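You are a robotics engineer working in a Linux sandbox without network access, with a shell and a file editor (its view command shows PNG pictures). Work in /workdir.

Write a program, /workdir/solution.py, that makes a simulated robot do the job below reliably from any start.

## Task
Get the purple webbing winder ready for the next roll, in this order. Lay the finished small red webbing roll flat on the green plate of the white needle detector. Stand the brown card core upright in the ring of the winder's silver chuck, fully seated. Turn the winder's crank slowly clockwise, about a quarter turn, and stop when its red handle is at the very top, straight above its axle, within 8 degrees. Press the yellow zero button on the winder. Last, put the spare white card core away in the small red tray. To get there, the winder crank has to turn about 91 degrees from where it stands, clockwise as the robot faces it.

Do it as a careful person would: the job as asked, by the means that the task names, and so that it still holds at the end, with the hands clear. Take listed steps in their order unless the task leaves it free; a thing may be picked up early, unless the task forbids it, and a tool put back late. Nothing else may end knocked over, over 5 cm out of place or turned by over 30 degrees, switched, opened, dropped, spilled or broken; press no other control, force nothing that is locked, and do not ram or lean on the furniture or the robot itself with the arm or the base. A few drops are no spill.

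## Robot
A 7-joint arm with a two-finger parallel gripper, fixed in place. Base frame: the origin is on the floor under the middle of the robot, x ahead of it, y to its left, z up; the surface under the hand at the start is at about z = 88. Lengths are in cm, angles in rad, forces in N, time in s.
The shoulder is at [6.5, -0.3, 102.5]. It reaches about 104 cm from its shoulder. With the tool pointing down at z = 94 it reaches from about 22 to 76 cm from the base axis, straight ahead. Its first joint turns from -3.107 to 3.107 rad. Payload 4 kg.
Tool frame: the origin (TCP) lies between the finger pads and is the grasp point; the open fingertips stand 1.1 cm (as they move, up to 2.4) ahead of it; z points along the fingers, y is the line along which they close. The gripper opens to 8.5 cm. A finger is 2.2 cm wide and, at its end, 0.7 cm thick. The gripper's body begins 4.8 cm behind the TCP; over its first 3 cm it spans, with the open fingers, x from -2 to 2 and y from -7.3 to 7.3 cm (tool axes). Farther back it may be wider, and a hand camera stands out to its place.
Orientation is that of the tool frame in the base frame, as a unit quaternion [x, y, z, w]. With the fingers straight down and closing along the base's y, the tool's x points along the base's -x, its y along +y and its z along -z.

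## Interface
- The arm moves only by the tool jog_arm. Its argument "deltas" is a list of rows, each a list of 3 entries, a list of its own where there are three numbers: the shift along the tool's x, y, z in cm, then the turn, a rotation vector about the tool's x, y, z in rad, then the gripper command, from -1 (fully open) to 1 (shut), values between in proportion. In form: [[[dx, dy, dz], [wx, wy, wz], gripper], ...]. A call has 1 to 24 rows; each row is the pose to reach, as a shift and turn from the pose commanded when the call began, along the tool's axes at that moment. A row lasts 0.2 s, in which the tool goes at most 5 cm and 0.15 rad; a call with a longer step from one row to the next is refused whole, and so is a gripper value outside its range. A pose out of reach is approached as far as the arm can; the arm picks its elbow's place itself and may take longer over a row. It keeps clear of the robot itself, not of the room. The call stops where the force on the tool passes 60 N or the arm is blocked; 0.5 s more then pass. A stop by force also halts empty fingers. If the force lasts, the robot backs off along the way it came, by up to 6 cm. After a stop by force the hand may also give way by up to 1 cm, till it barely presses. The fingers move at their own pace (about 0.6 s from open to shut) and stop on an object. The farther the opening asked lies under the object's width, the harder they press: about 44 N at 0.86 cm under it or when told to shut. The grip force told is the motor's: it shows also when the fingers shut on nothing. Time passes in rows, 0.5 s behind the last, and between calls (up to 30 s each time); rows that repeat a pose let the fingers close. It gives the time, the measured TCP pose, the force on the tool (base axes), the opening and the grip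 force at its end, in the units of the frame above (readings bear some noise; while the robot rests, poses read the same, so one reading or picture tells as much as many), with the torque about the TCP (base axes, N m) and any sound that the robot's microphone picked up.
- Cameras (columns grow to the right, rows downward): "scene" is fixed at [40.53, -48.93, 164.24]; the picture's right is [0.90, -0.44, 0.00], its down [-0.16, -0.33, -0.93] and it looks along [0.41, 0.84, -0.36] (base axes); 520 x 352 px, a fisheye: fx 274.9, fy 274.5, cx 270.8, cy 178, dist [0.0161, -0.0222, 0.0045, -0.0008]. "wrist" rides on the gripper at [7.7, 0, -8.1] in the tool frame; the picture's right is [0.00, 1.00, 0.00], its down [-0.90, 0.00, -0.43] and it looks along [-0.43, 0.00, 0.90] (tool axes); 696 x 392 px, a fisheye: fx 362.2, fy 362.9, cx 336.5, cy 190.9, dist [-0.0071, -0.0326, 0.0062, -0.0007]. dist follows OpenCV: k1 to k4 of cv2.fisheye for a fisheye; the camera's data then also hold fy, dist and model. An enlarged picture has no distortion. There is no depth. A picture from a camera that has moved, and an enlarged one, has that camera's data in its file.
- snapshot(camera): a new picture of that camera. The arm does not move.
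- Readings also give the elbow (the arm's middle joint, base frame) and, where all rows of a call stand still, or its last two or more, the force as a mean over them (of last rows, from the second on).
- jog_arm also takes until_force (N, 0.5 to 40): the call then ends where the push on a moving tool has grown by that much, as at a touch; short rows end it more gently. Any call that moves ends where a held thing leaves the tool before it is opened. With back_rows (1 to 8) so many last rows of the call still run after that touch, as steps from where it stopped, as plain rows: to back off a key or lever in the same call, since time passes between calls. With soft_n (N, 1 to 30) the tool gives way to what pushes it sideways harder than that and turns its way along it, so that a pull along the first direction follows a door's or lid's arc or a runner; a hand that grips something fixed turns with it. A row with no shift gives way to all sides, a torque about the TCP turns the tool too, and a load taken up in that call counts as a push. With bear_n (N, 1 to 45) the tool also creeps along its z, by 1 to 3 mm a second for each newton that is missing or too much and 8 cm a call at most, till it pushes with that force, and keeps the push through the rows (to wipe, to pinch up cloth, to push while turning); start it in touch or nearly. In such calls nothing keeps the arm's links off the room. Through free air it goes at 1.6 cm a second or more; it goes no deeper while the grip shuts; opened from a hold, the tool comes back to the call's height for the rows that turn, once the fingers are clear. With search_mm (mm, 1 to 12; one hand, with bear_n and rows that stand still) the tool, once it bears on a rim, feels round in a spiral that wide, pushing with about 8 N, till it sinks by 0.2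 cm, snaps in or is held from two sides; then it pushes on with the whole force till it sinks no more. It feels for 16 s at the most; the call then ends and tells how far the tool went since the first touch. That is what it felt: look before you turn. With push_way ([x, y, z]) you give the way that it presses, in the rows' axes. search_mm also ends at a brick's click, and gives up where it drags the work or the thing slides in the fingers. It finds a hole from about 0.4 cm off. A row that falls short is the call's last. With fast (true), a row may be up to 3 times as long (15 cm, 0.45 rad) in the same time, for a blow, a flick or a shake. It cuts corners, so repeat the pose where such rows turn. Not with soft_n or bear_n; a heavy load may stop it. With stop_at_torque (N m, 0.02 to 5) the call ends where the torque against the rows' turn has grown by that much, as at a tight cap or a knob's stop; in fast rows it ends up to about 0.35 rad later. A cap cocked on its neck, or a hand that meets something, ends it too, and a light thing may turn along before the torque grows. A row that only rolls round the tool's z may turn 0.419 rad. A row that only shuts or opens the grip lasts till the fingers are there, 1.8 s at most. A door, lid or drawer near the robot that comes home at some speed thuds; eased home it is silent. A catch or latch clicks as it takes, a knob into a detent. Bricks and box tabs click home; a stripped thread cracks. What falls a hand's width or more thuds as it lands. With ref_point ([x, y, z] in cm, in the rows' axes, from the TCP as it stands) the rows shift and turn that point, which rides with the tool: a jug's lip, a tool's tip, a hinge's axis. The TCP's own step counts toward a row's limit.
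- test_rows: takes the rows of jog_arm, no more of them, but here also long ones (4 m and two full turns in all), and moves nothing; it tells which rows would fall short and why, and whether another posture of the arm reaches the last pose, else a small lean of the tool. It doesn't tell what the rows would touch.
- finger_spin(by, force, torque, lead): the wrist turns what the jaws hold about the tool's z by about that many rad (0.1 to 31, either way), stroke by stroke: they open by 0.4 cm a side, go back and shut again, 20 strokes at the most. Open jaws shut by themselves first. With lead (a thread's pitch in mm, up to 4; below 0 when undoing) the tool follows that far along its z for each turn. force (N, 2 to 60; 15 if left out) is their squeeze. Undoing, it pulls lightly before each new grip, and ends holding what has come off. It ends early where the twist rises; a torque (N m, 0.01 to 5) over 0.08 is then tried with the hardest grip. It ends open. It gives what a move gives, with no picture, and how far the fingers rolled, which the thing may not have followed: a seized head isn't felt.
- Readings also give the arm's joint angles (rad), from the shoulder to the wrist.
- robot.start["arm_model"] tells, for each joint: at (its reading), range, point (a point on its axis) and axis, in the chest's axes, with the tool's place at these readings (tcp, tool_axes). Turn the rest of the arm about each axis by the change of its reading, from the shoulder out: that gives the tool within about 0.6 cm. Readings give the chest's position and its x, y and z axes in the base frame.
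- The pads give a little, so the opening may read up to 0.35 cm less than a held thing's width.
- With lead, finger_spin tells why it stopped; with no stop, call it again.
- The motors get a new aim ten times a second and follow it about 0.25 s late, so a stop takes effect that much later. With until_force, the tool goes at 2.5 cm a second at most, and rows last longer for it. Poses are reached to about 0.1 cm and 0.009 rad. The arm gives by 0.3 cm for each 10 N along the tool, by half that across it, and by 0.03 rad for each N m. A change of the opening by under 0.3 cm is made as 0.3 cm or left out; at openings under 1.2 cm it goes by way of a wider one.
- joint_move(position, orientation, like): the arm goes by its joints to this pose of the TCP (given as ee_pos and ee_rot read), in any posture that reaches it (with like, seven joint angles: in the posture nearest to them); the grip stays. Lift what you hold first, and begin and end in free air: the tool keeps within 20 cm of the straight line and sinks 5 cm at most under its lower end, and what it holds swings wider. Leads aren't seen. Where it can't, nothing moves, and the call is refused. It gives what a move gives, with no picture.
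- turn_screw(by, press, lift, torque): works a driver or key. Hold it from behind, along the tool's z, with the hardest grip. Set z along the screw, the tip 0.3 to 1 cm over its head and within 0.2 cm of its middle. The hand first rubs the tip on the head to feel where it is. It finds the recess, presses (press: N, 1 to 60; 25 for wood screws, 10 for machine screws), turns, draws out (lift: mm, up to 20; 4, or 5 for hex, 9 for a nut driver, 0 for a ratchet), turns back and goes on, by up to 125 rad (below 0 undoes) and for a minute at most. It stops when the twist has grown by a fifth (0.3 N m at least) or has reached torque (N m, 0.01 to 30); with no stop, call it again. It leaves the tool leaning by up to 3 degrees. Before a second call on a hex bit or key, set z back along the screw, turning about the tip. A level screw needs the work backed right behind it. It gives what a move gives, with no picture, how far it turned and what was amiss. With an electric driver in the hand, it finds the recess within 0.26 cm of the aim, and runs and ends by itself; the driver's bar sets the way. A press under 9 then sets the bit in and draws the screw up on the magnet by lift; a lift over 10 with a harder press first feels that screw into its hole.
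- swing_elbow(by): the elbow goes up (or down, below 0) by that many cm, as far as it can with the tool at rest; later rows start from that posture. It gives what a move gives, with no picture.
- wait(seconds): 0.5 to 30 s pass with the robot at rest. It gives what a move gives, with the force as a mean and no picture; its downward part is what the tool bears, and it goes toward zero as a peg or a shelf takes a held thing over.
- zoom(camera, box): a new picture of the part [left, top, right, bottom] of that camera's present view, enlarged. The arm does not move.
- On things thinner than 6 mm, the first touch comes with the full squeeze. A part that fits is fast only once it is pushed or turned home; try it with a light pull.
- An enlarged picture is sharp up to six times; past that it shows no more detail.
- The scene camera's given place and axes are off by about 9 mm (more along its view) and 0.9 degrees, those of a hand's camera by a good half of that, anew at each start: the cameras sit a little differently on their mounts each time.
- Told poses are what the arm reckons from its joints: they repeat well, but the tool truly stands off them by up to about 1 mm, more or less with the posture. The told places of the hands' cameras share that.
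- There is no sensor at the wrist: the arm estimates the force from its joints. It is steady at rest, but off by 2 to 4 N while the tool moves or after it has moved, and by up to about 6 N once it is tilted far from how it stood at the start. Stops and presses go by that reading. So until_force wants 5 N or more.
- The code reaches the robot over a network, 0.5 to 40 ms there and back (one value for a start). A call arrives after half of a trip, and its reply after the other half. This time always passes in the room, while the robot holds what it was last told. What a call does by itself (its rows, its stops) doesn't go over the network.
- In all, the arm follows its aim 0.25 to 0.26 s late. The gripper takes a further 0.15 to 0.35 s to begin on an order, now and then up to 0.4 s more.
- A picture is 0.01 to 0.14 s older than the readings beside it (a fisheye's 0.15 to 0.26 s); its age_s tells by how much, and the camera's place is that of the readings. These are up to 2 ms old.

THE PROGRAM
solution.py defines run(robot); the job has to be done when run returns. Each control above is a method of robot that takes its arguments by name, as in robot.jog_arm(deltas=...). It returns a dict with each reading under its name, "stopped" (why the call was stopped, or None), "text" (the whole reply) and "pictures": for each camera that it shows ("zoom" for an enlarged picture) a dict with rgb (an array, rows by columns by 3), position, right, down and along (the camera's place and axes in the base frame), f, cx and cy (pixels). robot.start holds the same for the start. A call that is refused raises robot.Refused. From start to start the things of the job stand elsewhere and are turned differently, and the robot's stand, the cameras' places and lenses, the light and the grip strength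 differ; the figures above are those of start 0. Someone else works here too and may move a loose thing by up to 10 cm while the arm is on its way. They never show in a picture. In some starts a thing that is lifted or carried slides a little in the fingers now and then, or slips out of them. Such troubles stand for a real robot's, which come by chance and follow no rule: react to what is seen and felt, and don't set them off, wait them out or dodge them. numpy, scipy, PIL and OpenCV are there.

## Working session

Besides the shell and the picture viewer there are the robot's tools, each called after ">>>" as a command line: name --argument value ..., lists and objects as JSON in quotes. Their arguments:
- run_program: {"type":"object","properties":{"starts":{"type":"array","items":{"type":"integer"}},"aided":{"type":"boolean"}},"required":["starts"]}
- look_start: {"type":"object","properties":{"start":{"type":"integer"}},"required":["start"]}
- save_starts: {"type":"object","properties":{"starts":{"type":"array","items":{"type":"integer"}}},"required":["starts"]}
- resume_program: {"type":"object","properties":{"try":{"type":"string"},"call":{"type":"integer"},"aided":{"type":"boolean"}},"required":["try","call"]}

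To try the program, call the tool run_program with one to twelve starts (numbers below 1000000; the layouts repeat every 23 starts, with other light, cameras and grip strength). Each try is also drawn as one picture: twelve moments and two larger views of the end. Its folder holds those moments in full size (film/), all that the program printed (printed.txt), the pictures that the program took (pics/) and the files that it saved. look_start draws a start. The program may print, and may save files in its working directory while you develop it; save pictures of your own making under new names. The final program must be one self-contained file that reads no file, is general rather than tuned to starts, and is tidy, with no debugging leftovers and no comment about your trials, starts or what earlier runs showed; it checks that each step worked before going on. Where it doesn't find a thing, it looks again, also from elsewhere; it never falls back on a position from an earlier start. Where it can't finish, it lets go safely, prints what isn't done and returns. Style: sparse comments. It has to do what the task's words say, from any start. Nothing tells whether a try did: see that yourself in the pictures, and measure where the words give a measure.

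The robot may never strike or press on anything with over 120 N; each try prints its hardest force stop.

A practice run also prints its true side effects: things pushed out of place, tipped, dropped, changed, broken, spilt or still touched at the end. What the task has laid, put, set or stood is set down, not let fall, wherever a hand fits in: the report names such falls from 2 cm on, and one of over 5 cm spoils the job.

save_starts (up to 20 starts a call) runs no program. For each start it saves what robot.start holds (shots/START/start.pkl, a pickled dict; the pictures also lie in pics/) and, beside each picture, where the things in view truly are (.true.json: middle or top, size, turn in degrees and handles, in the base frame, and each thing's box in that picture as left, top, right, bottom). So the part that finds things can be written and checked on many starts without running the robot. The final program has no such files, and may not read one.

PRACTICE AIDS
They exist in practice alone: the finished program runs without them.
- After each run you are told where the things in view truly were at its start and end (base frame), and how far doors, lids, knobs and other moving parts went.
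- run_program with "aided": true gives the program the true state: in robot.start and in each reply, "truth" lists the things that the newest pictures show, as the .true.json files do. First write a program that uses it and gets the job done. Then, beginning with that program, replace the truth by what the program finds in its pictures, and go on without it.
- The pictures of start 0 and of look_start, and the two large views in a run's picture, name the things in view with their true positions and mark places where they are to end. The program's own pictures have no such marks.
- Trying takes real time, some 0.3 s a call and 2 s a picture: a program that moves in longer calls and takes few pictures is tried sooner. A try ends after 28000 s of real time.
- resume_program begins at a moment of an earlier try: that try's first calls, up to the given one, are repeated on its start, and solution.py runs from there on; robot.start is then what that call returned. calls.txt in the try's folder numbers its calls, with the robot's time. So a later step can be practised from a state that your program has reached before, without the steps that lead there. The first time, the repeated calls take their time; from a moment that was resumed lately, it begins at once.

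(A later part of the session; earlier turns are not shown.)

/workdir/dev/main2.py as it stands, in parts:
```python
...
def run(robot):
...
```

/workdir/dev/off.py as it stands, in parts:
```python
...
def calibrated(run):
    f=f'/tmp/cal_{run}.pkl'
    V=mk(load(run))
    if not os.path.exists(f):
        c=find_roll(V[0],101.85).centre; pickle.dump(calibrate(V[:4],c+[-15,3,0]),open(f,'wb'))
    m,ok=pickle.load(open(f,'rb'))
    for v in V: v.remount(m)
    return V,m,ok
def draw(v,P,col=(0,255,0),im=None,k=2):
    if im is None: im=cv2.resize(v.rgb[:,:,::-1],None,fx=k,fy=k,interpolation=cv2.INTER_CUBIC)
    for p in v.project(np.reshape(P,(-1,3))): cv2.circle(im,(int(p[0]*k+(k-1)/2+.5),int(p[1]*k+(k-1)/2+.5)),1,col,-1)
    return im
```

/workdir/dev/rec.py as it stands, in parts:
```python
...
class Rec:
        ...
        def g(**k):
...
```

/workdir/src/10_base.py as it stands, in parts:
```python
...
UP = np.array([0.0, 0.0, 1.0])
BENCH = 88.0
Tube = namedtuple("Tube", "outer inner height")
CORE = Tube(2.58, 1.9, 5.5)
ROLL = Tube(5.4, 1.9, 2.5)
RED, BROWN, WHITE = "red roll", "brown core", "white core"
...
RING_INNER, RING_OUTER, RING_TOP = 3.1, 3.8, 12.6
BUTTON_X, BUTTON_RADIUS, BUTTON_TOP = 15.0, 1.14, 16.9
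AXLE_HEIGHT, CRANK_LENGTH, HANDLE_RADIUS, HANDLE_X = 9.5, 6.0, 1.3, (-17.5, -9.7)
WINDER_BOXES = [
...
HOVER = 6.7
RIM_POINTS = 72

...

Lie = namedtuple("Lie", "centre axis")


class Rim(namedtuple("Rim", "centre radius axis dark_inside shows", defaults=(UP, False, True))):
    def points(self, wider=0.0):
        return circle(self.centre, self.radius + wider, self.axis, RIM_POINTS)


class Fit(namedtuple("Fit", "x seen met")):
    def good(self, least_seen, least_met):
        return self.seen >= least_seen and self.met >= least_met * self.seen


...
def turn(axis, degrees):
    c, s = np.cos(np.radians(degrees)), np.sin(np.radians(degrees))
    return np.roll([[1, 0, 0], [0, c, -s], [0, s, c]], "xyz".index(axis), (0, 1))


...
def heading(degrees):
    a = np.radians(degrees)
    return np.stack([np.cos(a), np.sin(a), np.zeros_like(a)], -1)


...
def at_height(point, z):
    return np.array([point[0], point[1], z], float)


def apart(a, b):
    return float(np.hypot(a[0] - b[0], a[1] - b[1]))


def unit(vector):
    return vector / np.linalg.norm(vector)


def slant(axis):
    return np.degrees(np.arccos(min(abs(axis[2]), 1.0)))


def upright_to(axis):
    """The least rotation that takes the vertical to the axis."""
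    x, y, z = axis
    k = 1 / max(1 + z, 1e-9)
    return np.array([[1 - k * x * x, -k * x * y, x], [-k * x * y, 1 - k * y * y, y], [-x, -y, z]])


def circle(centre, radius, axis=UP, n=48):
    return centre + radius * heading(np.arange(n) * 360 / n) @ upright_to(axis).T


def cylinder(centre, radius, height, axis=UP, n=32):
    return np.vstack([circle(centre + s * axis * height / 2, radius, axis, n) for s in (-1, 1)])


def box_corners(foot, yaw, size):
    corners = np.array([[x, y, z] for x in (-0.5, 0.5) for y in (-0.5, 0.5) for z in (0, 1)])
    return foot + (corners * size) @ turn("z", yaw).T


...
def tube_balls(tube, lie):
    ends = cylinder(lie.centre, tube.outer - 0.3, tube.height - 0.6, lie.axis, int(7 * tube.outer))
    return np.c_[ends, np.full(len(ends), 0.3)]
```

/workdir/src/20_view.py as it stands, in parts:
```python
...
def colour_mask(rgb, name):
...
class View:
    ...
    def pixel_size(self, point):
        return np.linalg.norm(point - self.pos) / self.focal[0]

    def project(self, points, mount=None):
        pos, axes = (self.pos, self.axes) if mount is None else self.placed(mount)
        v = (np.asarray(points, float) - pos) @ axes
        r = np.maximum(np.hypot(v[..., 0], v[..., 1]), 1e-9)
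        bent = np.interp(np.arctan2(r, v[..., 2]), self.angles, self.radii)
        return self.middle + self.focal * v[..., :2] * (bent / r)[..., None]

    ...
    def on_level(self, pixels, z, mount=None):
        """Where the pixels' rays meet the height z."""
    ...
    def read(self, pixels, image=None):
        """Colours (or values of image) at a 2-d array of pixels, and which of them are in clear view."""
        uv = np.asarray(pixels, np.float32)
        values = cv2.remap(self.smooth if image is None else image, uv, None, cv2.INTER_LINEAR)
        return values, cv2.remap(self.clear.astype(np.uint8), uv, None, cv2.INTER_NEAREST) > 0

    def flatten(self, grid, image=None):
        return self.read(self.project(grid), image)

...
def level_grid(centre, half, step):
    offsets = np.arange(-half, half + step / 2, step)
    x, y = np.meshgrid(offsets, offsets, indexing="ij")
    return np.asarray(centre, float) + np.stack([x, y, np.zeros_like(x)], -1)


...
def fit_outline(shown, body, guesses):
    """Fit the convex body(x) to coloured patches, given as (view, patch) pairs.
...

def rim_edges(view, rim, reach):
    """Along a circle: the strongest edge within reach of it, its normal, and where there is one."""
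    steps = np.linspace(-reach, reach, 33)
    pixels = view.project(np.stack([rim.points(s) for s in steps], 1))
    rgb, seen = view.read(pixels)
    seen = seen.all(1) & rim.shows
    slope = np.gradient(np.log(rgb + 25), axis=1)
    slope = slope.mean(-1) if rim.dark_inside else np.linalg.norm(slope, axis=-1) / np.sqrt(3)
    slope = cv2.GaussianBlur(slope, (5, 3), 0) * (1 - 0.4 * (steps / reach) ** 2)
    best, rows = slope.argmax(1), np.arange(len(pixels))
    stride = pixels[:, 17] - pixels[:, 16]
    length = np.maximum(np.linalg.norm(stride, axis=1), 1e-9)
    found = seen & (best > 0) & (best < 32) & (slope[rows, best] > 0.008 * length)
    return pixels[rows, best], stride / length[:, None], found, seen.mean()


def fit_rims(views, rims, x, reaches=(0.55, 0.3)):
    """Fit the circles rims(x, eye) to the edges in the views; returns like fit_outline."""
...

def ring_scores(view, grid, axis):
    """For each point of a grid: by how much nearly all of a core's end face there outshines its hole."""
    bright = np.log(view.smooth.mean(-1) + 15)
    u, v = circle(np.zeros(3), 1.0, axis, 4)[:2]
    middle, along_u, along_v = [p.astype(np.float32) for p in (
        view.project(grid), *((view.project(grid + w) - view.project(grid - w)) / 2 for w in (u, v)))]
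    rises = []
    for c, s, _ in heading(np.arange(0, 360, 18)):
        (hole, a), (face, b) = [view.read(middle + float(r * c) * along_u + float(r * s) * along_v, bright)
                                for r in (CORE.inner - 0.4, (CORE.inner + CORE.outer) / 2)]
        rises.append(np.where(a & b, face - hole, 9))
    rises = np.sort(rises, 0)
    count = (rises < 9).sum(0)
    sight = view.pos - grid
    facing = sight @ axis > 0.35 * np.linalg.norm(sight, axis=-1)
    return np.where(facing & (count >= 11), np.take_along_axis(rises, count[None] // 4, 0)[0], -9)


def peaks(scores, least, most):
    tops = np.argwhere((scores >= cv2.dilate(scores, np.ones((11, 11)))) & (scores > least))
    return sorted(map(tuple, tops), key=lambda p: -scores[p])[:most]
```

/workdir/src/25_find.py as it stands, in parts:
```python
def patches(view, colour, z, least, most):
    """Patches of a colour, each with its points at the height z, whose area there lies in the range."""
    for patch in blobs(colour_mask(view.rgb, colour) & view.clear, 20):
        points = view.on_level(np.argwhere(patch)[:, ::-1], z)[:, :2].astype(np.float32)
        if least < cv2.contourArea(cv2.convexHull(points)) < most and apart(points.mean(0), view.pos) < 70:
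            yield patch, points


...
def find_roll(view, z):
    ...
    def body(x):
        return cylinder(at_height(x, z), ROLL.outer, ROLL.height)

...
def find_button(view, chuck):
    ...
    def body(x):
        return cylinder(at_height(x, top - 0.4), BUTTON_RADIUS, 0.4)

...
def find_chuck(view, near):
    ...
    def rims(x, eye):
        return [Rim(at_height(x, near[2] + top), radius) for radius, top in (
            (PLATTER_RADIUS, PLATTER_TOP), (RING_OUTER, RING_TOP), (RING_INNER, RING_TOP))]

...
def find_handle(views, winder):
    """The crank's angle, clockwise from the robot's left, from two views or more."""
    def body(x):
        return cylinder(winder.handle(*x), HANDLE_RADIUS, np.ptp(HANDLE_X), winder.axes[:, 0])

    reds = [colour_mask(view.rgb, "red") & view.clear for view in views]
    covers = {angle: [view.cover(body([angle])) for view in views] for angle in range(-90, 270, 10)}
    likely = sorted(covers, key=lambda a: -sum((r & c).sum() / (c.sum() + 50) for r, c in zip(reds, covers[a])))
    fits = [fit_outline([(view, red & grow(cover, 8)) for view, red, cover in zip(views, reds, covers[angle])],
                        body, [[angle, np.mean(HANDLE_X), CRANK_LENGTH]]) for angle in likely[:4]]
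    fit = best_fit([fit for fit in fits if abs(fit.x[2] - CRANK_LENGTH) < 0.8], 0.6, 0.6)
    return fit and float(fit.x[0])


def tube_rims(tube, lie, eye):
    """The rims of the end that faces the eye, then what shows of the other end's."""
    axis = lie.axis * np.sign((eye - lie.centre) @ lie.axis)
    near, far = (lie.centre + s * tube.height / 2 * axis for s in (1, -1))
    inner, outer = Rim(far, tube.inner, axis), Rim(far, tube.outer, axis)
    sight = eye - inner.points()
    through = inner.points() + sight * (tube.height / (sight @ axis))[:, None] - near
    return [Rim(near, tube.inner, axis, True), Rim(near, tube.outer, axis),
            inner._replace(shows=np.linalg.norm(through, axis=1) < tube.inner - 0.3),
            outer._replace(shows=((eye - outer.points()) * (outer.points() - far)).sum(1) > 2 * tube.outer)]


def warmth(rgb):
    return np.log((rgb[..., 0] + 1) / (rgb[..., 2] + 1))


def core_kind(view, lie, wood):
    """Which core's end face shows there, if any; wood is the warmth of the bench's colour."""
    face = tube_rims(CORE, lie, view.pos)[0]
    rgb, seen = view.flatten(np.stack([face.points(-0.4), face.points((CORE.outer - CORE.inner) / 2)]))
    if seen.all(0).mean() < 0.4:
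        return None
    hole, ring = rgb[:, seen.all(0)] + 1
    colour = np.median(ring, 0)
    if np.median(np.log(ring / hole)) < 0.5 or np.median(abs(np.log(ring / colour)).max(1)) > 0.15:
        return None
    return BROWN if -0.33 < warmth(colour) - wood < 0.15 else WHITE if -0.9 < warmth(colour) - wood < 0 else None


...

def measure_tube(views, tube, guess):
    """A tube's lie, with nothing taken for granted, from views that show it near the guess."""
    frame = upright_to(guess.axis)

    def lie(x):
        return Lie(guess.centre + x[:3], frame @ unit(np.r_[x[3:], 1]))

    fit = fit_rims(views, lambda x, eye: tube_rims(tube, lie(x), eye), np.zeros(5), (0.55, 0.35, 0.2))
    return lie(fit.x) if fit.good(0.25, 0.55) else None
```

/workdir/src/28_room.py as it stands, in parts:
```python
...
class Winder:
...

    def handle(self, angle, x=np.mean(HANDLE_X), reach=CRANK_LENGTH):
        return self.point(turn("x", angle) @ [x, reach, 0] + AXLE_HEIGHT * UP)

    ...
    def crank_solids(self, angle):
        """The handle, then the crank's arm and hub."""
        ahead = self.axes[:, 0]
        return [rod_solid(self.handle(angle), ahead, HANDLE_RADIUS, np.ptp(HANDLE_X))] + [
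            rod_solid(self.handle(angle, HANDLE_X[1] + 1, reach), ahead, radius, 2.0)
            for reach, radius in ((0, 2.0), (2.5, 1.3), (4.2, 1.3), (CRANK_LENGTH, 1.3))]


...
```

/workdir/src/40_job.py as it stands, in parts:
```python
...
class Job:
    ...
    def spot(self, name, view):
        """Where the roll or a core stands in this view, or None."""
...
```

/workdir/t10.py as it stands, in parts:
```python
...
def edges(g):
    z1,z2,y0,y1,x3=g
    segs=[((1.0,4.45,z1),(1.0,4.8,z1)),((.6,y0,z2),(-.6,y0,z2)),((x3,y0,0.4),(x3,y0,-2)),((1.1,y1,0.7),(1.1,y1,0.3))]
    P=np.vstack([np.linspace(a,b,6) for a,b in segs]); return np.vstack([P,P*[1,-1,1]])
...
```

View /workdir/v/a.png

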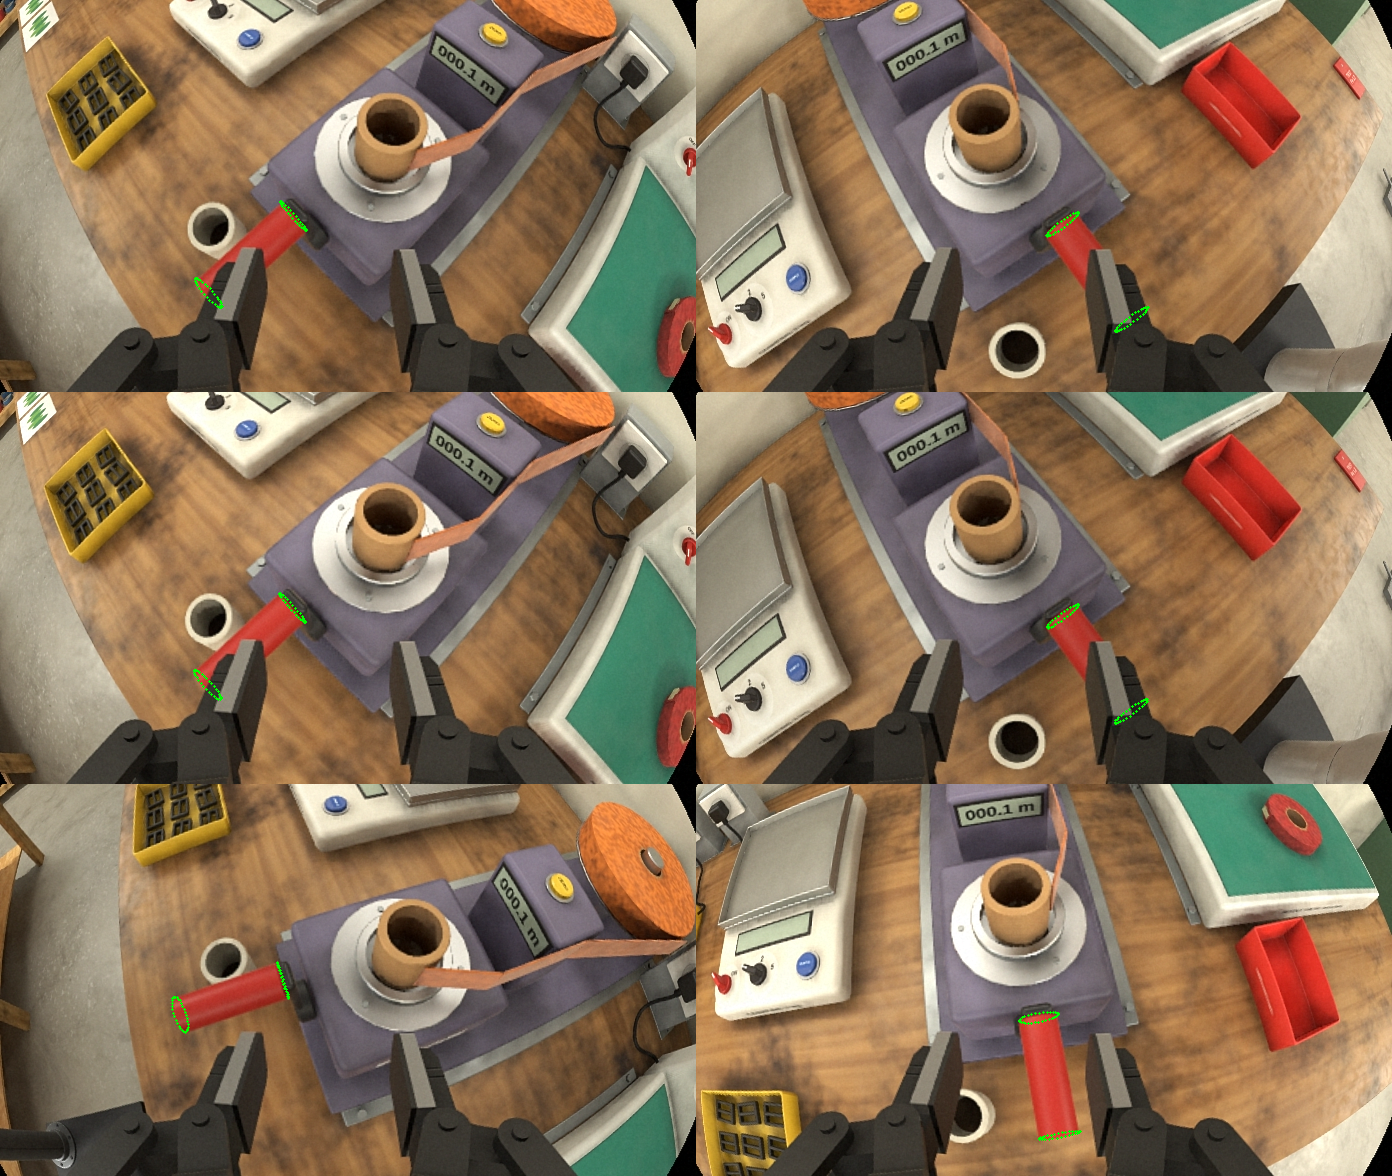

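```bash
cd /workdir && python - <<'EOF'
s=open('src/25_find.py').read()
s=s.replace("np.median(abs(np.log(ring / colour)).max(1)) > 0.15","np.median(abs(np.log(ring / colour)).max(1)) > 0.28")
i=s.index("def measure_tube")
s=s[:i]+'''def nudged(lie, x):
    return Lie(lie.centre + x[:3], upright_to(lie.axis) @ unit(np.r_[x[3:], 1]))


def measure_tube(views, tube, guess):
    """Fit a tube's whole lie to views that show it near the guess."""
    fit = fit_rims(views, lambda x, eye: tube_rims(tube, nudged(guess, x), eye), np.zeros(5), (0.7, 0.4, 0.25))
    return fit._replace(x=nudged(guess, fit.x))


def fallen_rolls(view):
    """Rough lies of whatever looks like the roll, at any height and slant."""
    found = []
    for patch, _ in patches(view, "red", BENCH + 8, 20, 400):
        guess = Lie(view.on_level(np.argwhere(patch).mean(0)[::-1], BENCH + 8), UP)
        for lean in (np.zeros(3), *circle(0, 0.9, n=4)):
            fit = fit_outline([(view, patch)], lambda x: cylinder(ROLL, nudged(guess, x)), [[0, 0, 0, *lean[:2]]])
            if fit.good(0.4, 0.6):
                found.append(measure_tube([view], ROLL, nudged(guess, fit.x)))
    return found


def fallen_cores(view):
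    """Rough lies of whatever looks like a core's end face, at any height and slant."""
    axes = [UP] + [turn("z", yaw) @ turn("y", lean) @ UP
                   for lean, step in ((28, 60), (58, 40), (90, 20)) for yaw in range(0, 360, step)]
    faces = []
    for z in BENCH + np.array([4, 10, 16]):
        grid = level_grid(view.on_level(view.middle, z), view.pos[2] - z, 0.35)
        scores = np.array([ring_scores(view, grid, axis) for axis in axes])
        faces += [(scores[k][spot], grid[spot], axes[k]) for spot in peaks(scores.max(0), 0.25, 4)
                  for k in np.argsort(-scores[:, spot[0], spot[1]])[:3]]
    return [measure_tube([view], CORE, Lie(middle - CORE.height / 2 * axis, axis)) for _, middle, axis in faces]
'''
s=s.replace("cylinder(at_height(x, z), ROLL.outer, ROLL.height)","cylinder(ROLL, Lie(at_height(x, z), UP))")
s=s.replace("cylinder(at_height(x, top - 0.4), BUTTON_RADIUS, 0.4)","cylinder(BUTTON, Lie(at_height(x, top - BUTTON.height), UP))")
s=s.replace("cylinder(winder.handle(*x), HANDLE_RADIUS, np.ptp(HANDLE_X), winder.axes[:, 0])","cylinder(HANDLE, Lie(winder.handle(*x), winder.axes[:, 0]))")
s=s.replace("np.mean(HANDLE_X)","HANDLE_X")
open('src/25_find.py','w').write(s)
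s=open('src/10_base.py').read()
s=s.replace('''def cylinder(centre, radius, height, axis=UP, n=32):
    return np.vstack([circle(centre + s * axis * height / 2, radius, axis, n) for s in (-1, 1)])''','''def cylinder(tube, lie, n=32):
    return np.vstack([circle(lie.centre + s * lie.axis * tube.height / 2, tube.outer, lie.axis, n) for s in (-1, 1)])''')
s=s.replace("cylinder(lie.centre, tube.outer - 0.3, tube.height - 0.6, lie.axis, int(7 * tube.outer))","cylinder(Tube(tube.outer - 0.3, 0, tube.height - 0.6), lie, int(7 * tube.outer))")
s=s.replace("BUTTON_X, BUTTON_RADIUS, BUTTON_TOP = 15.0, 1.14, 16.9","BUTTON, BUTTON_X, BUTTON_TOP = Tube(1.14, 0, 0.4), 15.0, 16.9")
s=s.replace("AXLE_HEIGHT, CRANK_LENGTH, HANDLE_RADIUS, HANDLE_X = 9.5, 6.0, 1.3, (-17.5, -9.7)","HANDLE, HANDLE_X = Tube(1.3, 0, 7.8), -13.6\nAXLE_HEIGHT, CRANK_LENGTH, CRANK_X = 9.5, 6.0, -8.7")
open('src/10_base.py','w').write(s)
s=open('src/28_room.py').read()
s=s.replace("x=np.mean(HANDLE_X)","x=HANDLE_X").replace("HANDLE_RADIUS, np.ptp(HANDLE_X)","HANDLE.outer, HANDLE.height").replace("HANDLE_X[1] + 1","CRANK_X")
open('src/28_room.py','w').write(s)
EOF
cat > dev/t_fall.py <<'EOF'
exec(open('/workdir/dev/off.py').read())
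import time
from multiprocessing import Pool
def one(run):
    out=[]
    V,m,ok=calibrated(run)
    wood=np.median(np.concatenate([warmth(view.smooth[colour_mask(view.rgb, "brown") & view.clear]) for view in V[:4]]))
    for i,v in enumerate(V):
        if v.tag not in TAGS: continue
        t0=time.time()
        fits=fallen_rolls(v) if v.tag==RED else fallen_cores(v)
        dt=time.time()-t0
        T=[t for t in v.truth if t['name']==('small webbing roll' if v.tag==RED else 'card core')]
        res=[]
        for f in sorted(fits,key=lambda f:-f.met):
            if not f.good(0.2,0.5): continue
            kind=RED if v.tag==RED else core_kind(v,f.x,wood)
            if not kind: continue
            t=min(T,key=lambda t:np.linalg.norm(f.x.centre-t['centre']))
            res.append('%s e%.1f s%.0f/%d %.2f/%.2f'%(kind[0],np.linalg.norm(f.x.centre-t['centre']),slant(f.x.axis),t['tilt'],f.met,f.seen))
        out.append(f'{run[4:]} {i} {v.tag[0]} {dt:.1f}s n{len(res)} '+' | '.join(res[:4]))
    return out
TAGS=[{'r':RED,'b':BROWN,'w':WHITE}[c] for c in sys.argv[1]]
with Pool(4) as p:
    for o in p.map(one,sys.argv[2:]): print('\n'.join(o))
EOF
nproc; OMP_NUM_THREADS=1 python dev/t_fall.py r 013_start1 013_start3 013_start4 013_start7 013_start9;  OMP_NUM_THREADS=1 python dev/t_fall.py w 013_start1 013_start3 013_start4 013_start5 013_start7; OMP_NUM_THREADS=1 python dev/t_fall.py b 013_start4
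```

```text
2
start1 6 r 3.5s n7 r e0.2 s9/8 0.52/0.56 | r e0.2 s9/8 0.52/0.56 | r e0.2 s9/8 0.51/0.56 | r e0.2 s9/8 0.46/0.51
start1 7 r 3.0s n3 r e0.2 s7/8 0.35/0.37 | r e0.2 s7/8 0.35/0.37 | r e0.2 s7/8 0.33/0.36
start1 8 r 3.9s n5 r e0.3 s9/8 0.64/0.66 | r e0.2 s9/8 0.63/0.67 | r e0.2 s8/8 0.62/0.66 | r e0.2 s8/8 0.62/0.66
start1 9 r 0.0s n0 
start3 6 r 1.3s n5 r e0.2 s13/10 0.46/0.49 | r e0.2 s14/10 0.45/0.49 | r e0.2 s13/10 0.45/0.49 | r e0.2 s13/10 0.45/0.49
start3 7 r 1.3s n1 r e13.9 s73/10 0.22/0.31
start3 8 r 3.8s n5 r e0.2 s10/10 0.60/0.66 | r e0.2 s10/10 0.60/0.66 | r e0.2 s10/10 0.60/0.66 | r e0.2 s10/10 0.60/0.66
start3 9 r 1.2s n4 r e0.2 s10/10 0.61/0.65 | r e0.2 s10/10 0.61/0.65 | r e0.2 s10/10 0.61/0.65 | r e0.5 s48/10 0.33/0.65
start4 6 r 3.0s n5 r e0.2 s3/2 0.52/0.55 | r e0.3 s3/2 0.51/0.55 | r e0.2 s3/2 0.51/0.55 | r e0.2 s3/2 0.51/0.55
start4 7 r 2.9s n0 
start4 8 r 3.5s n4 r e0.1 s3/2 0.64/0.67 | r e0.1 s3/2 0.64/0.67 | r e0.1 s3/2 0.64/0.67 | r e0.1 s3/2 0.63/0.67
start4 9 r 3.1s n6 r e0.2 s3/2 0.63/0.67 | r e0.2 s3/2 0.63/0.67 | r e0.2 s3/2 0.63/0.67 | r e0.2 s3/2 0.63/0.67
start7 6 r 3.4s n2 r e0.1 s2/0 0.47/0.56 | r e23.5 s81/0 0.36/0.56
start7 7 r 2.6s n4 r e0.3 s1/0 0.48/0.57 | r e0.3 s1/0 0.48/0.57 | r e0.3 s42/0 0.36/0.55 | r e0.3 s42/0 0.36/0.55
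start7 8 r 1.1s n1 r e0.6 s60/0 0.33/0.64
start7 9 r 2.7s n3 r e17.3 s53/0 0.32/0.60 | r e17.3 s53/0 0.32/0.60 | r e15.8 s58/0 0.32/0.60
start9 6 r 1.7s n4 r e0.3 s1/0 0.45/0.60 | r e0.3 s0/0 0.45/0.60 | r e0.4 s38/0 0.36/0.60 | r e0.4 s38/0 0.36/0.60
start9 7 r 2.7s n4 r e0.3 s1/0 0.46/0.54 | r e0.3 s1/0 0.46/0.54 | r e0.3 s1/0 0.45/0.54 | r e0.4 s43/0 0.28/0.52
start9 8 r 0.3s n0 
start9 9 r 0.7s n0 
start1 16 w 22.4s n8 w e2.0 s24/25 0.46/0.62 | b e20.8 s12/25 0.45/0.61 | b e23.7 s66/25 0.42/0.61 | w e1.0 s29/25 0.38/0.60
start1 17 w 17.2s n9 w e0.1 s25/25 0.57/0.60 | b e23.8 s83/25 0.50/0.61 | w e39.6 s31/25 0.47/0.61 | b e25.3 s86/25 0.46/0.61
start1 18 w 23.0s n9 w e0.1 s26/25 0.64/0.65 | b e0.2 s1/0 0.61/0.67 | b e1.4 s25/0 0.56/0.61 | w e1.5 s32/25 0.52/0.65
start1 19 w 14.5s n6 b e21.5 s14/25 0.47/0.61 | w e0.5 s28/25 0.46/0.61 | w e1.8 s58/25 0.45/0.62 | b e24.3 s89/25 0.45/0.61
start3 16 w 20.0s n3 b e30.6 s5/7 0.46/0.61 | w e1.6 s29/7 0.37/0.59 | w e2.0 s52/7 0.36/0.59
start3 17 w 22.5s n6 b e28.9 s82/7 0.46/0.51 | w e40.0 s90/7 0.44/0.61 | w e1.4 s28/7 0.37/0.63 | w e2.3 s59/7 0.34/0.64
start3 18 w 18.7s n3 w e0.1 s5/7 0.58/0.60 | w e1.5 s19/7 0.36/0.60 | b e26.0 s86/7 0.24/0.36
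start3 19 w 7.4s n4 w e0.0 s6/7 0.57/0.59 | w e0.0 s6/7 0.57/0.59 | b e28.3 s88/7 0.45/0.61 | b e26.7 s14/7 0.42/0.61
start4 16 w 16.5s n3 w e0.2 s26/26 0.54/0.60 | w e0.2 s26/26 0.54/0.60 | w e5.2 s64/26 0.35/0.60
start4 17 w 12.5s n4 b e28.5 s89/26 0.55/0.61 | w e0.1 s27/26 0.55/0.61 | w e4.6 s78/26 0.43/0.52 | w e2.3 s29/26 0.35/0.61
start4 18 w 17.5s n4 w e0.2 s27/26 0.52/0.60 | w e4.6 s88/26 0.43/0.60 | w e4.3 s22/26 0.40/0.60 | w e1.1 s29/26 0.39/0.61
start4 19 w 9.1s n1 b e27.7 s88/26 0.44/0.61
start5 20 w 18.6s n6 b e4.0 s60/0 0.49/0.65 | b e24.3 s10/0 0.48/0.61 | w e26.5 s79/0 0.41/0.62 | b e26.3 s72/0 0.40/0.61
start5 21 w 17.9s n5 b e23.5 s12/0 0.52/0.61 | b e26.2 s85/0 0.47/0.61 | w e3.8 s26/0 0.34/0.66 | w e2.2 s56/0 0.33/0.65
start5 22 w 20.7s n10 w e0.2 s1/0 0.62/0.65 | b e0.7 s0/0 0.61/0.61 | b e0.4 s1/0 0.60/0.61 | b e3.9 s86/0 0.58/0.61
start5 23 w 13.8s n10 b e0.2 s1/0 0.57/0.61 | b e0.9 s6/0 0.50/0.61 | b e6.9 s20/0 0.48/0.66 | w e24.4 s84/0 0.47/0.61
start7 16 w 12.4s n5 b e0.1 s1/0 0.65/0.66 | b e2.6 s58/0 0.49/0.65 | b e3.0 s25/0 0.41/0.60 | b e4.1 s62/0 0.39/0.63
start7 17 w 9.1s n4 w e31.8 s75/90 0.45/0.62 | b e22.2 s85/90 0.43/0.61 | b e19.7 s89/90 0.29/0.51 | w e36.6 s47/90 0.24/0.36
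start7 18 w 9.2s n5 b e0.3 s0/0 0.57/0.61 | b e1.1 s11/0 0.48/0.61 | b e5.3 s67/0 0.44/0.67 | w e41.3 s83/90 0.36/0.42
start7 19 w 5.7s n4 b e0.2 s1/0 0.59/0.65 | b e1.8 s10/0 0.44/0.61 | b e1.3 s6/0 0.43/0.60 | b e5.6 s36/0 0.39/0.61
start4 11 b 12.2s n4 w e0.1 s1/0 0.54/0.61 | w e4.1 s87/0 0.46/0.61 | w e11.1 s80/0 0.41/0.55 | w e0.6 s14/0 0.38/0.61
start4 12 b 11.8s n6 w e22.6 s29/0 0.31/0.52 | w e21.5 s86/0 0.25/0.38 | w e21.3 s83/0 0.22/0.39 | w e20.4 s59/0 0.22/0.39
start4 13 b 11.6s n4 w e5.9 s56/0 0.36/0.50 | w e21.6 s88/0 0.34/0.61 | w e3.5 s23/0 0.28/0.47 | w e6.5 s46/0 0.19/0.37
start4 14 b 11.3s n0 
```

```bash
cd /workdir && python - <<'EOF'
exec(open('dev/off.py').read())
ims=[]
for run,idx,p in (('013_start4',range(11,15),[31.4,48.1,90.6]),('013_start7',range(16,20),[36.1,32.4,90.6]),('013_start3',range(16,20),[20.7,51.2,90.6])):
    V,m,ok=calibrated(run)
    for i in idx:
        u=V[i].project(np.array(p)).clip([70,70],[696-70,392-70]).astype(int)
        ims.append(cv2.resize(V[i].rgb[u[1]-70:u[1]+70,u[0]-70:u[0]+70,::-1],None,fx=2.5,fy=2.5,interpolation=cv2.INTER_CUBIC))
cv2.imwrite('v/a.png',grid(ims,4))
EOF
```

```text
(no output)
```

View /workdir/v/a.png

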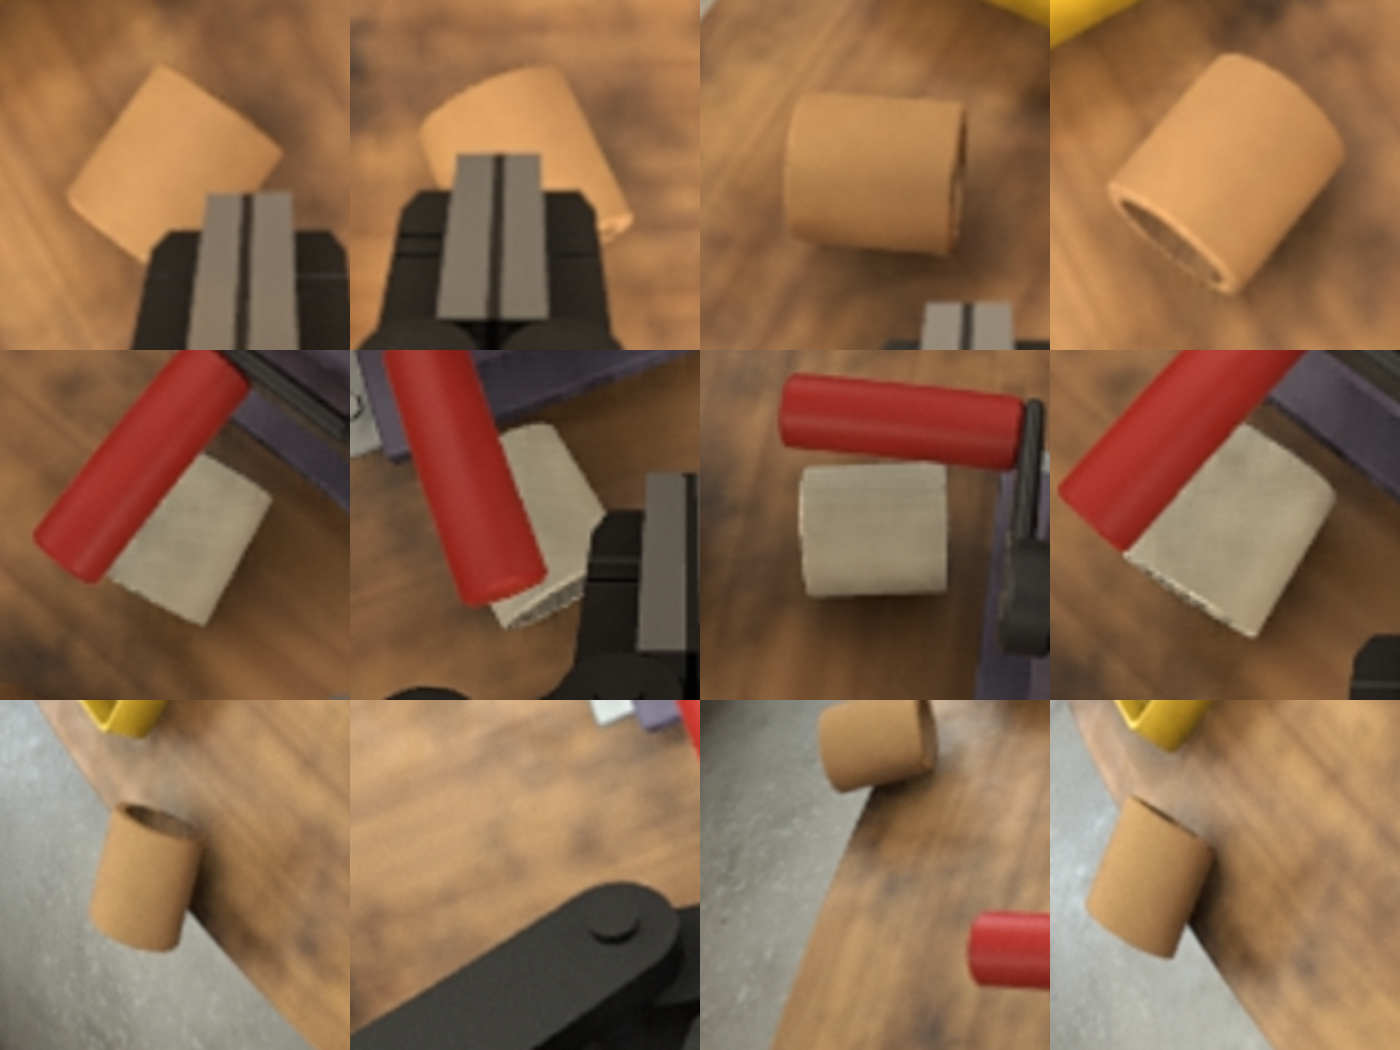

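```bash
cd /workdir && cp -r src /tmp/src_before && python - <<'EOF'
s=open('src/10_base.py').read()
i=s.index("class Rim(");j=s.index("class Fit(")
s=s[:i]+'''Edge = namedtuple("Edge", "points outward shows dark_inside", defaults=(True, False))


'''.lstrip('\n')+s[j:]
s=s.replace('Lie = namedtuple("Lie", "centre axis")\n\n\nEdge','Lie = namedtuple("Lie", "centre axis")\nEdge')
s=s.replace("RIM_POINTS = 72","EDGE_POINTS = 72")
s=s.replace('''def box_corners''','''def rim(centre, radius, axis=UP):
    outward = circle(0, 1, axis, EDGE_POINTS)
    return Edge(centre + radius * outward, outward)


def box_corners''')
open('src/10_base.py','w').write(s)

s=open('src/20_view.py').read()
i=s.index("def rim_edges");j=s.index("def ring_scores")
s=s[:i]+'''def trace(view, edge, reach):
    """Along an expected edge: the strongest one within reach, its normal, and where it is found and in view."""
    steps = np.linspace(-reach, reach, 33)
    pixels = view.project(edge.points[:, None] + steps[:, None] * edge.outward[:, None])
    rgb, seen = view.read(pixels)
    seen = seen.all(1) & edge.shows
    slope = np.gradient(np.log(rgb + 25), axis=1)
    slope = slope.mean(-1) if edge.dark_inside else np.linalg.norm(slope, axis=-1) / np.sqrt(3)
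    slope = cv2.GaussianBlur(slope, (5, 3), 0) * (1 - 0.4 * (steps / reach) ** 2)
    best, rows = slope.argmax(1), np.arange(len(pixels))
    stride = pixels[:, 17] - pixels[:, 16]
    length = np.maximum(np.linalg.norm(stride, axis=1), 1e-9)
    found = seen & (best > 0) & (best < 32) & (slope[rows, best] > 0.008 * length)
    return pixels[rows, best], stride / length[:, None], found, seen


def fit_edges(views, edges, x, reaches=(0.55, 0.3)):
    """Fit the expected edges(x, eye) to those in the views; returns like fit_outline."""
    def misses(x):
        return np.concatenate([
            ((view.project(edge.points) - pixels) * normal).sum(1)[found]
            * min(1.0, view.pixel_size(edge.points[0]) / 0.08)
            for view, row in zip(views, traces) for edge, (pixels, normal, found, _) in zip(edges(x, view.pos), row)])

    x = np.array(x, float)
    for reach in reaches:
        expected = [edges(x, view.pos) for view in views]
        traces = [[trace(view, edge, reach) for edge in row] for view, row in zip(views, expected)]
        if len(misses(x)) < 20:
            return Fit(x, 0.0, 0.0)
        x = least_squares(misses, x, loss="cauchy", f_scale=2 * reach, x_scale="jac", max_nfev=12).x
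    total = sum(np.sum(edge.shows * np.ones(EDGE_POINTS)) for row in expected for edge in row)
    return Fit(x, sum(seen.sum() for row in traces for *_, seen in row) / total, (abs(misses(x)) < 1).sum() / total)


'''+s[j:]
s=s.replace('''def peaks(''','''def lump_scores(view, grid):
    """For each point of a grid: how fully sharp edges enclose a plain patch of a core's size round it."""
    step = grid[1, 0, 0] - grid[0, 0, 0]
    rgb, seen = view.flatten(grid)
    slope = np.linalg.norm(np.gradient(np.log(rgb + 25), axis=(0, 1)), axis=(0, 3))
    sharp = (slope - cv2.GaussianBlur(slope, (0, 0), 0.6 / step)).clip(0, 0.03) / 0.03 * seen
    radii = np.linalg.norm(level_grid([0, 0, 0], 4, step), axis=-1)
    ring, disc = (part / part.sum() for part in (abs(radii - CORE.outer - 0.5) < step, radii < CORE.outer - 0.7))
    return (cv2.filter2D(cv2.dilate(sharp, np.ones((round(1.4 / step),) * 2)), -1, ring)
            - cv2.filter2D(4 * sharp + ~seen, -1, disc))


def peaks(''')
open('src/20_view.py','w').write(s)

s=open('src/25_find.py').read()
s=s.replace("[Rim(at_height(x, near[2] + top), radius)","[rim(at_height(x, near[2] + top), radius)").replace("fit_rims(","fit_edges(")
i=s.index("def tube_rims");j=s.index("def warmth")
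s=s[:i]+'''def silhouette(tube, lie, eye):
    """A tube's outline as the eye sees it, in four parts: the end that the axis points to, the other, the sides."""
    across = unit(np.cross(lie.axis, eye - lie.centre) + 1e-9)
    along = np.linspace(-0.9, 0.9, EDGE_POINTS // 4)[:, None]
    bulge, points, outward = np.sqrt(1 - along ** 2), [], []
    for side in (1, -1):
        end = lie.centre + side * tube.height / 2 * lie.axis
        sight = unit(eye - end)
        facing, beyond = sight @ lie.axis, side * np.cross(sight, across)
        points.append(end + tube.outer * (along * across + bulge * side * np.sign(facing) * np.cross(lie.axis, across)))
        outward.append(abs(facing) * along * across + bulge * beyond)
    for side in (1, -1):
        points.append(lie.centre + along * tube.height / 2 * lie.axis + side * tube.outer * across)
        outward.append(side * across + 0 * along)
    return Edge(np.vstack(points), np.vstack(outward) / np.linalg.norm(np.vstack(outward), axis=1, keepdims=True))


def tube_edges(tube, lie, eye):
    """The rims of the end that faces the eye, what shows of the far end's hole, and the rest of the outline."""
    axis = lie.axis * np.sign((eye - lie.centre) @ lie.axis)
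    near, far = (lie.centre + s * tube.height / 2 * axis for s in (1, -1))
    facing = unit(eye - near) @ axis
    bottom = rim(far, tube.inner, axis)
    sight = eye - bottom.points
    through = bottom.points + sight * (tube.height / (sight @ axis))[:, None] - near
    outline = silhouette(tube, Lie(lie.centre, axis), eye)
    return [rim(near, tube.inner, axis)._replace(shows=facing > 0.3, dark_inside=True),
            rim(near, tube.outer, axis)._replace(shows=facing > 0.3),
            bottom._replace(shows=np.linalg.norm(through, axis=1) < tube.inner - 0.3),
            outline._replace(shows=(facing <= 0.3) | (facing < 0.96) & (np.arange(EDGE_POINTS) >= EDGE_POINTS // 4))]


'''+s[j:]
s=s.replace("tube_rims(","tube_edges(")
s=s.replace('''    face = tube_edges(CORE, lie, view.pos)[0]
    rgb, seen = view.flatten(np.stack([face.points(-0.4), face.points((CORE.outer - CORE.inner) / 2)]))
''','''    face = tube_edges(CORE, lie, view.pos)[0]
    rgb, seen = view.flatten(np.stack([face.points + k * face.outward for k in (-0.4, (CORE.outer - CORE.inner) / 2)]))
''')
open('src/25_find.py','w').write(s)
EOF
python - <<'EOF'
exec(open('/workdir/dev/off.py').read())
ims=[]
for run,idx,p in (('013_start4',(11,13,14,16),[31.4,48.1,90.6]),('013_start7',(16,18),[36.1,32.4,90.6]),('013_start3',(16,19),[20.7,51.2,90.6])):
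    V,m,ok=calibrated(run)
    for i in idx:
        v=V[i]; g=level_grid(v.on_level(v.middle,90.6),v.pos[2]-90.6,0.16)
        sc=lump_scores(v,g)
        pk=peaks(sc,0.3,5)
        print(run,i,[(round(float(sc[k]),2),round(apart(g[k],p),1)) for k in pk])
        im=v.rgb[:,:,::-1].copy()
        for k in pk: cv2.circle(im,tuple(v.project(g[k]).astype(int).tolist()),4,(0,255,0),-1)
        if i in (13,14,18):
            best=max((measure_tube([v],CORE,Lie(np.array(p),heading(y))) for y in range(0,180,20)),key=lambda f:f.met); print(best)
            for e in tube_edges(CORE,best.x,v.pos):
                sh=(e.shows*np.ones(72))>0
                if sh.any(): draw(v,e.points[sh],(255,0,0),im,1); draw(v,(e.points+0.5*e.outward)[sh],(0,255,255),im,1)
        ims.append(im)
cv2.imwrite('/workdir/v/a.png',grid(ims,3))
EOF
```

```text
013_start4 11 [(0.9, 25.5), (0.85, 39.6), (0.81, 34.0), (0.8, 1.1), (0.79, 27.3)]
013_start4 13 [(0.95, 33.1), (0.85, 0.9), (0.84, 22.1), (0.8, 29.7), (0.77, 36.0)]
Fit(x=Lie(centre=array([31.52, 48.19, 90.93]), axis=array([ 0.92,  0.4 , -0.03])), seen=np.float64(1.0), met=np.float64(0.9722222222222222))
013_start4 14 [(0.88, 0.5), (0.83, 20.9), (0.82, 26.1), (0.77, 28.2), (0.76, 37.9)]
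Fit(x=Lie(centre=array([31.41, 48.08, 90.9 ]), axis=array([0.93, 0.35, 0.09])), seen=np.float64(1.0), met=np.float64(0.9166666666666666))
013_start4 16 [(0.93, 33.3), (0.88, 71.5), (0.86, 20.8), (0.85, 31.3), (0.84, 57.3)]
013_start7 16 [(0.85, 15.8), (0.78, 1.1), (0.71, 19.5), (0.71, 13.4), (0.7, 22.1)]
013_start7 18 [(0.92, 0.1), (0.85, 27.0), (0.8, 13.5), (0.78, 30.8), (0.76, 33.0)]
Fit(x=Lie(centre=array([36.15, 32.1 , 91.09]), axis=array([0.99, 0.13, 0.04])), seen=np.float64(1.0), met=np.float64(0.9166666666666666))
013_start3 16 [(0.92, 39.7), (0.83, 0.3), (0.72, 6.1), (0.71, 46.3), (0.7, 55.7)]
013_start3 19 [(0.87, 58.9), (0.86, 40.6), (0.85, 53.6), (0.84, 56.2), (0.83, 33.0)]
```

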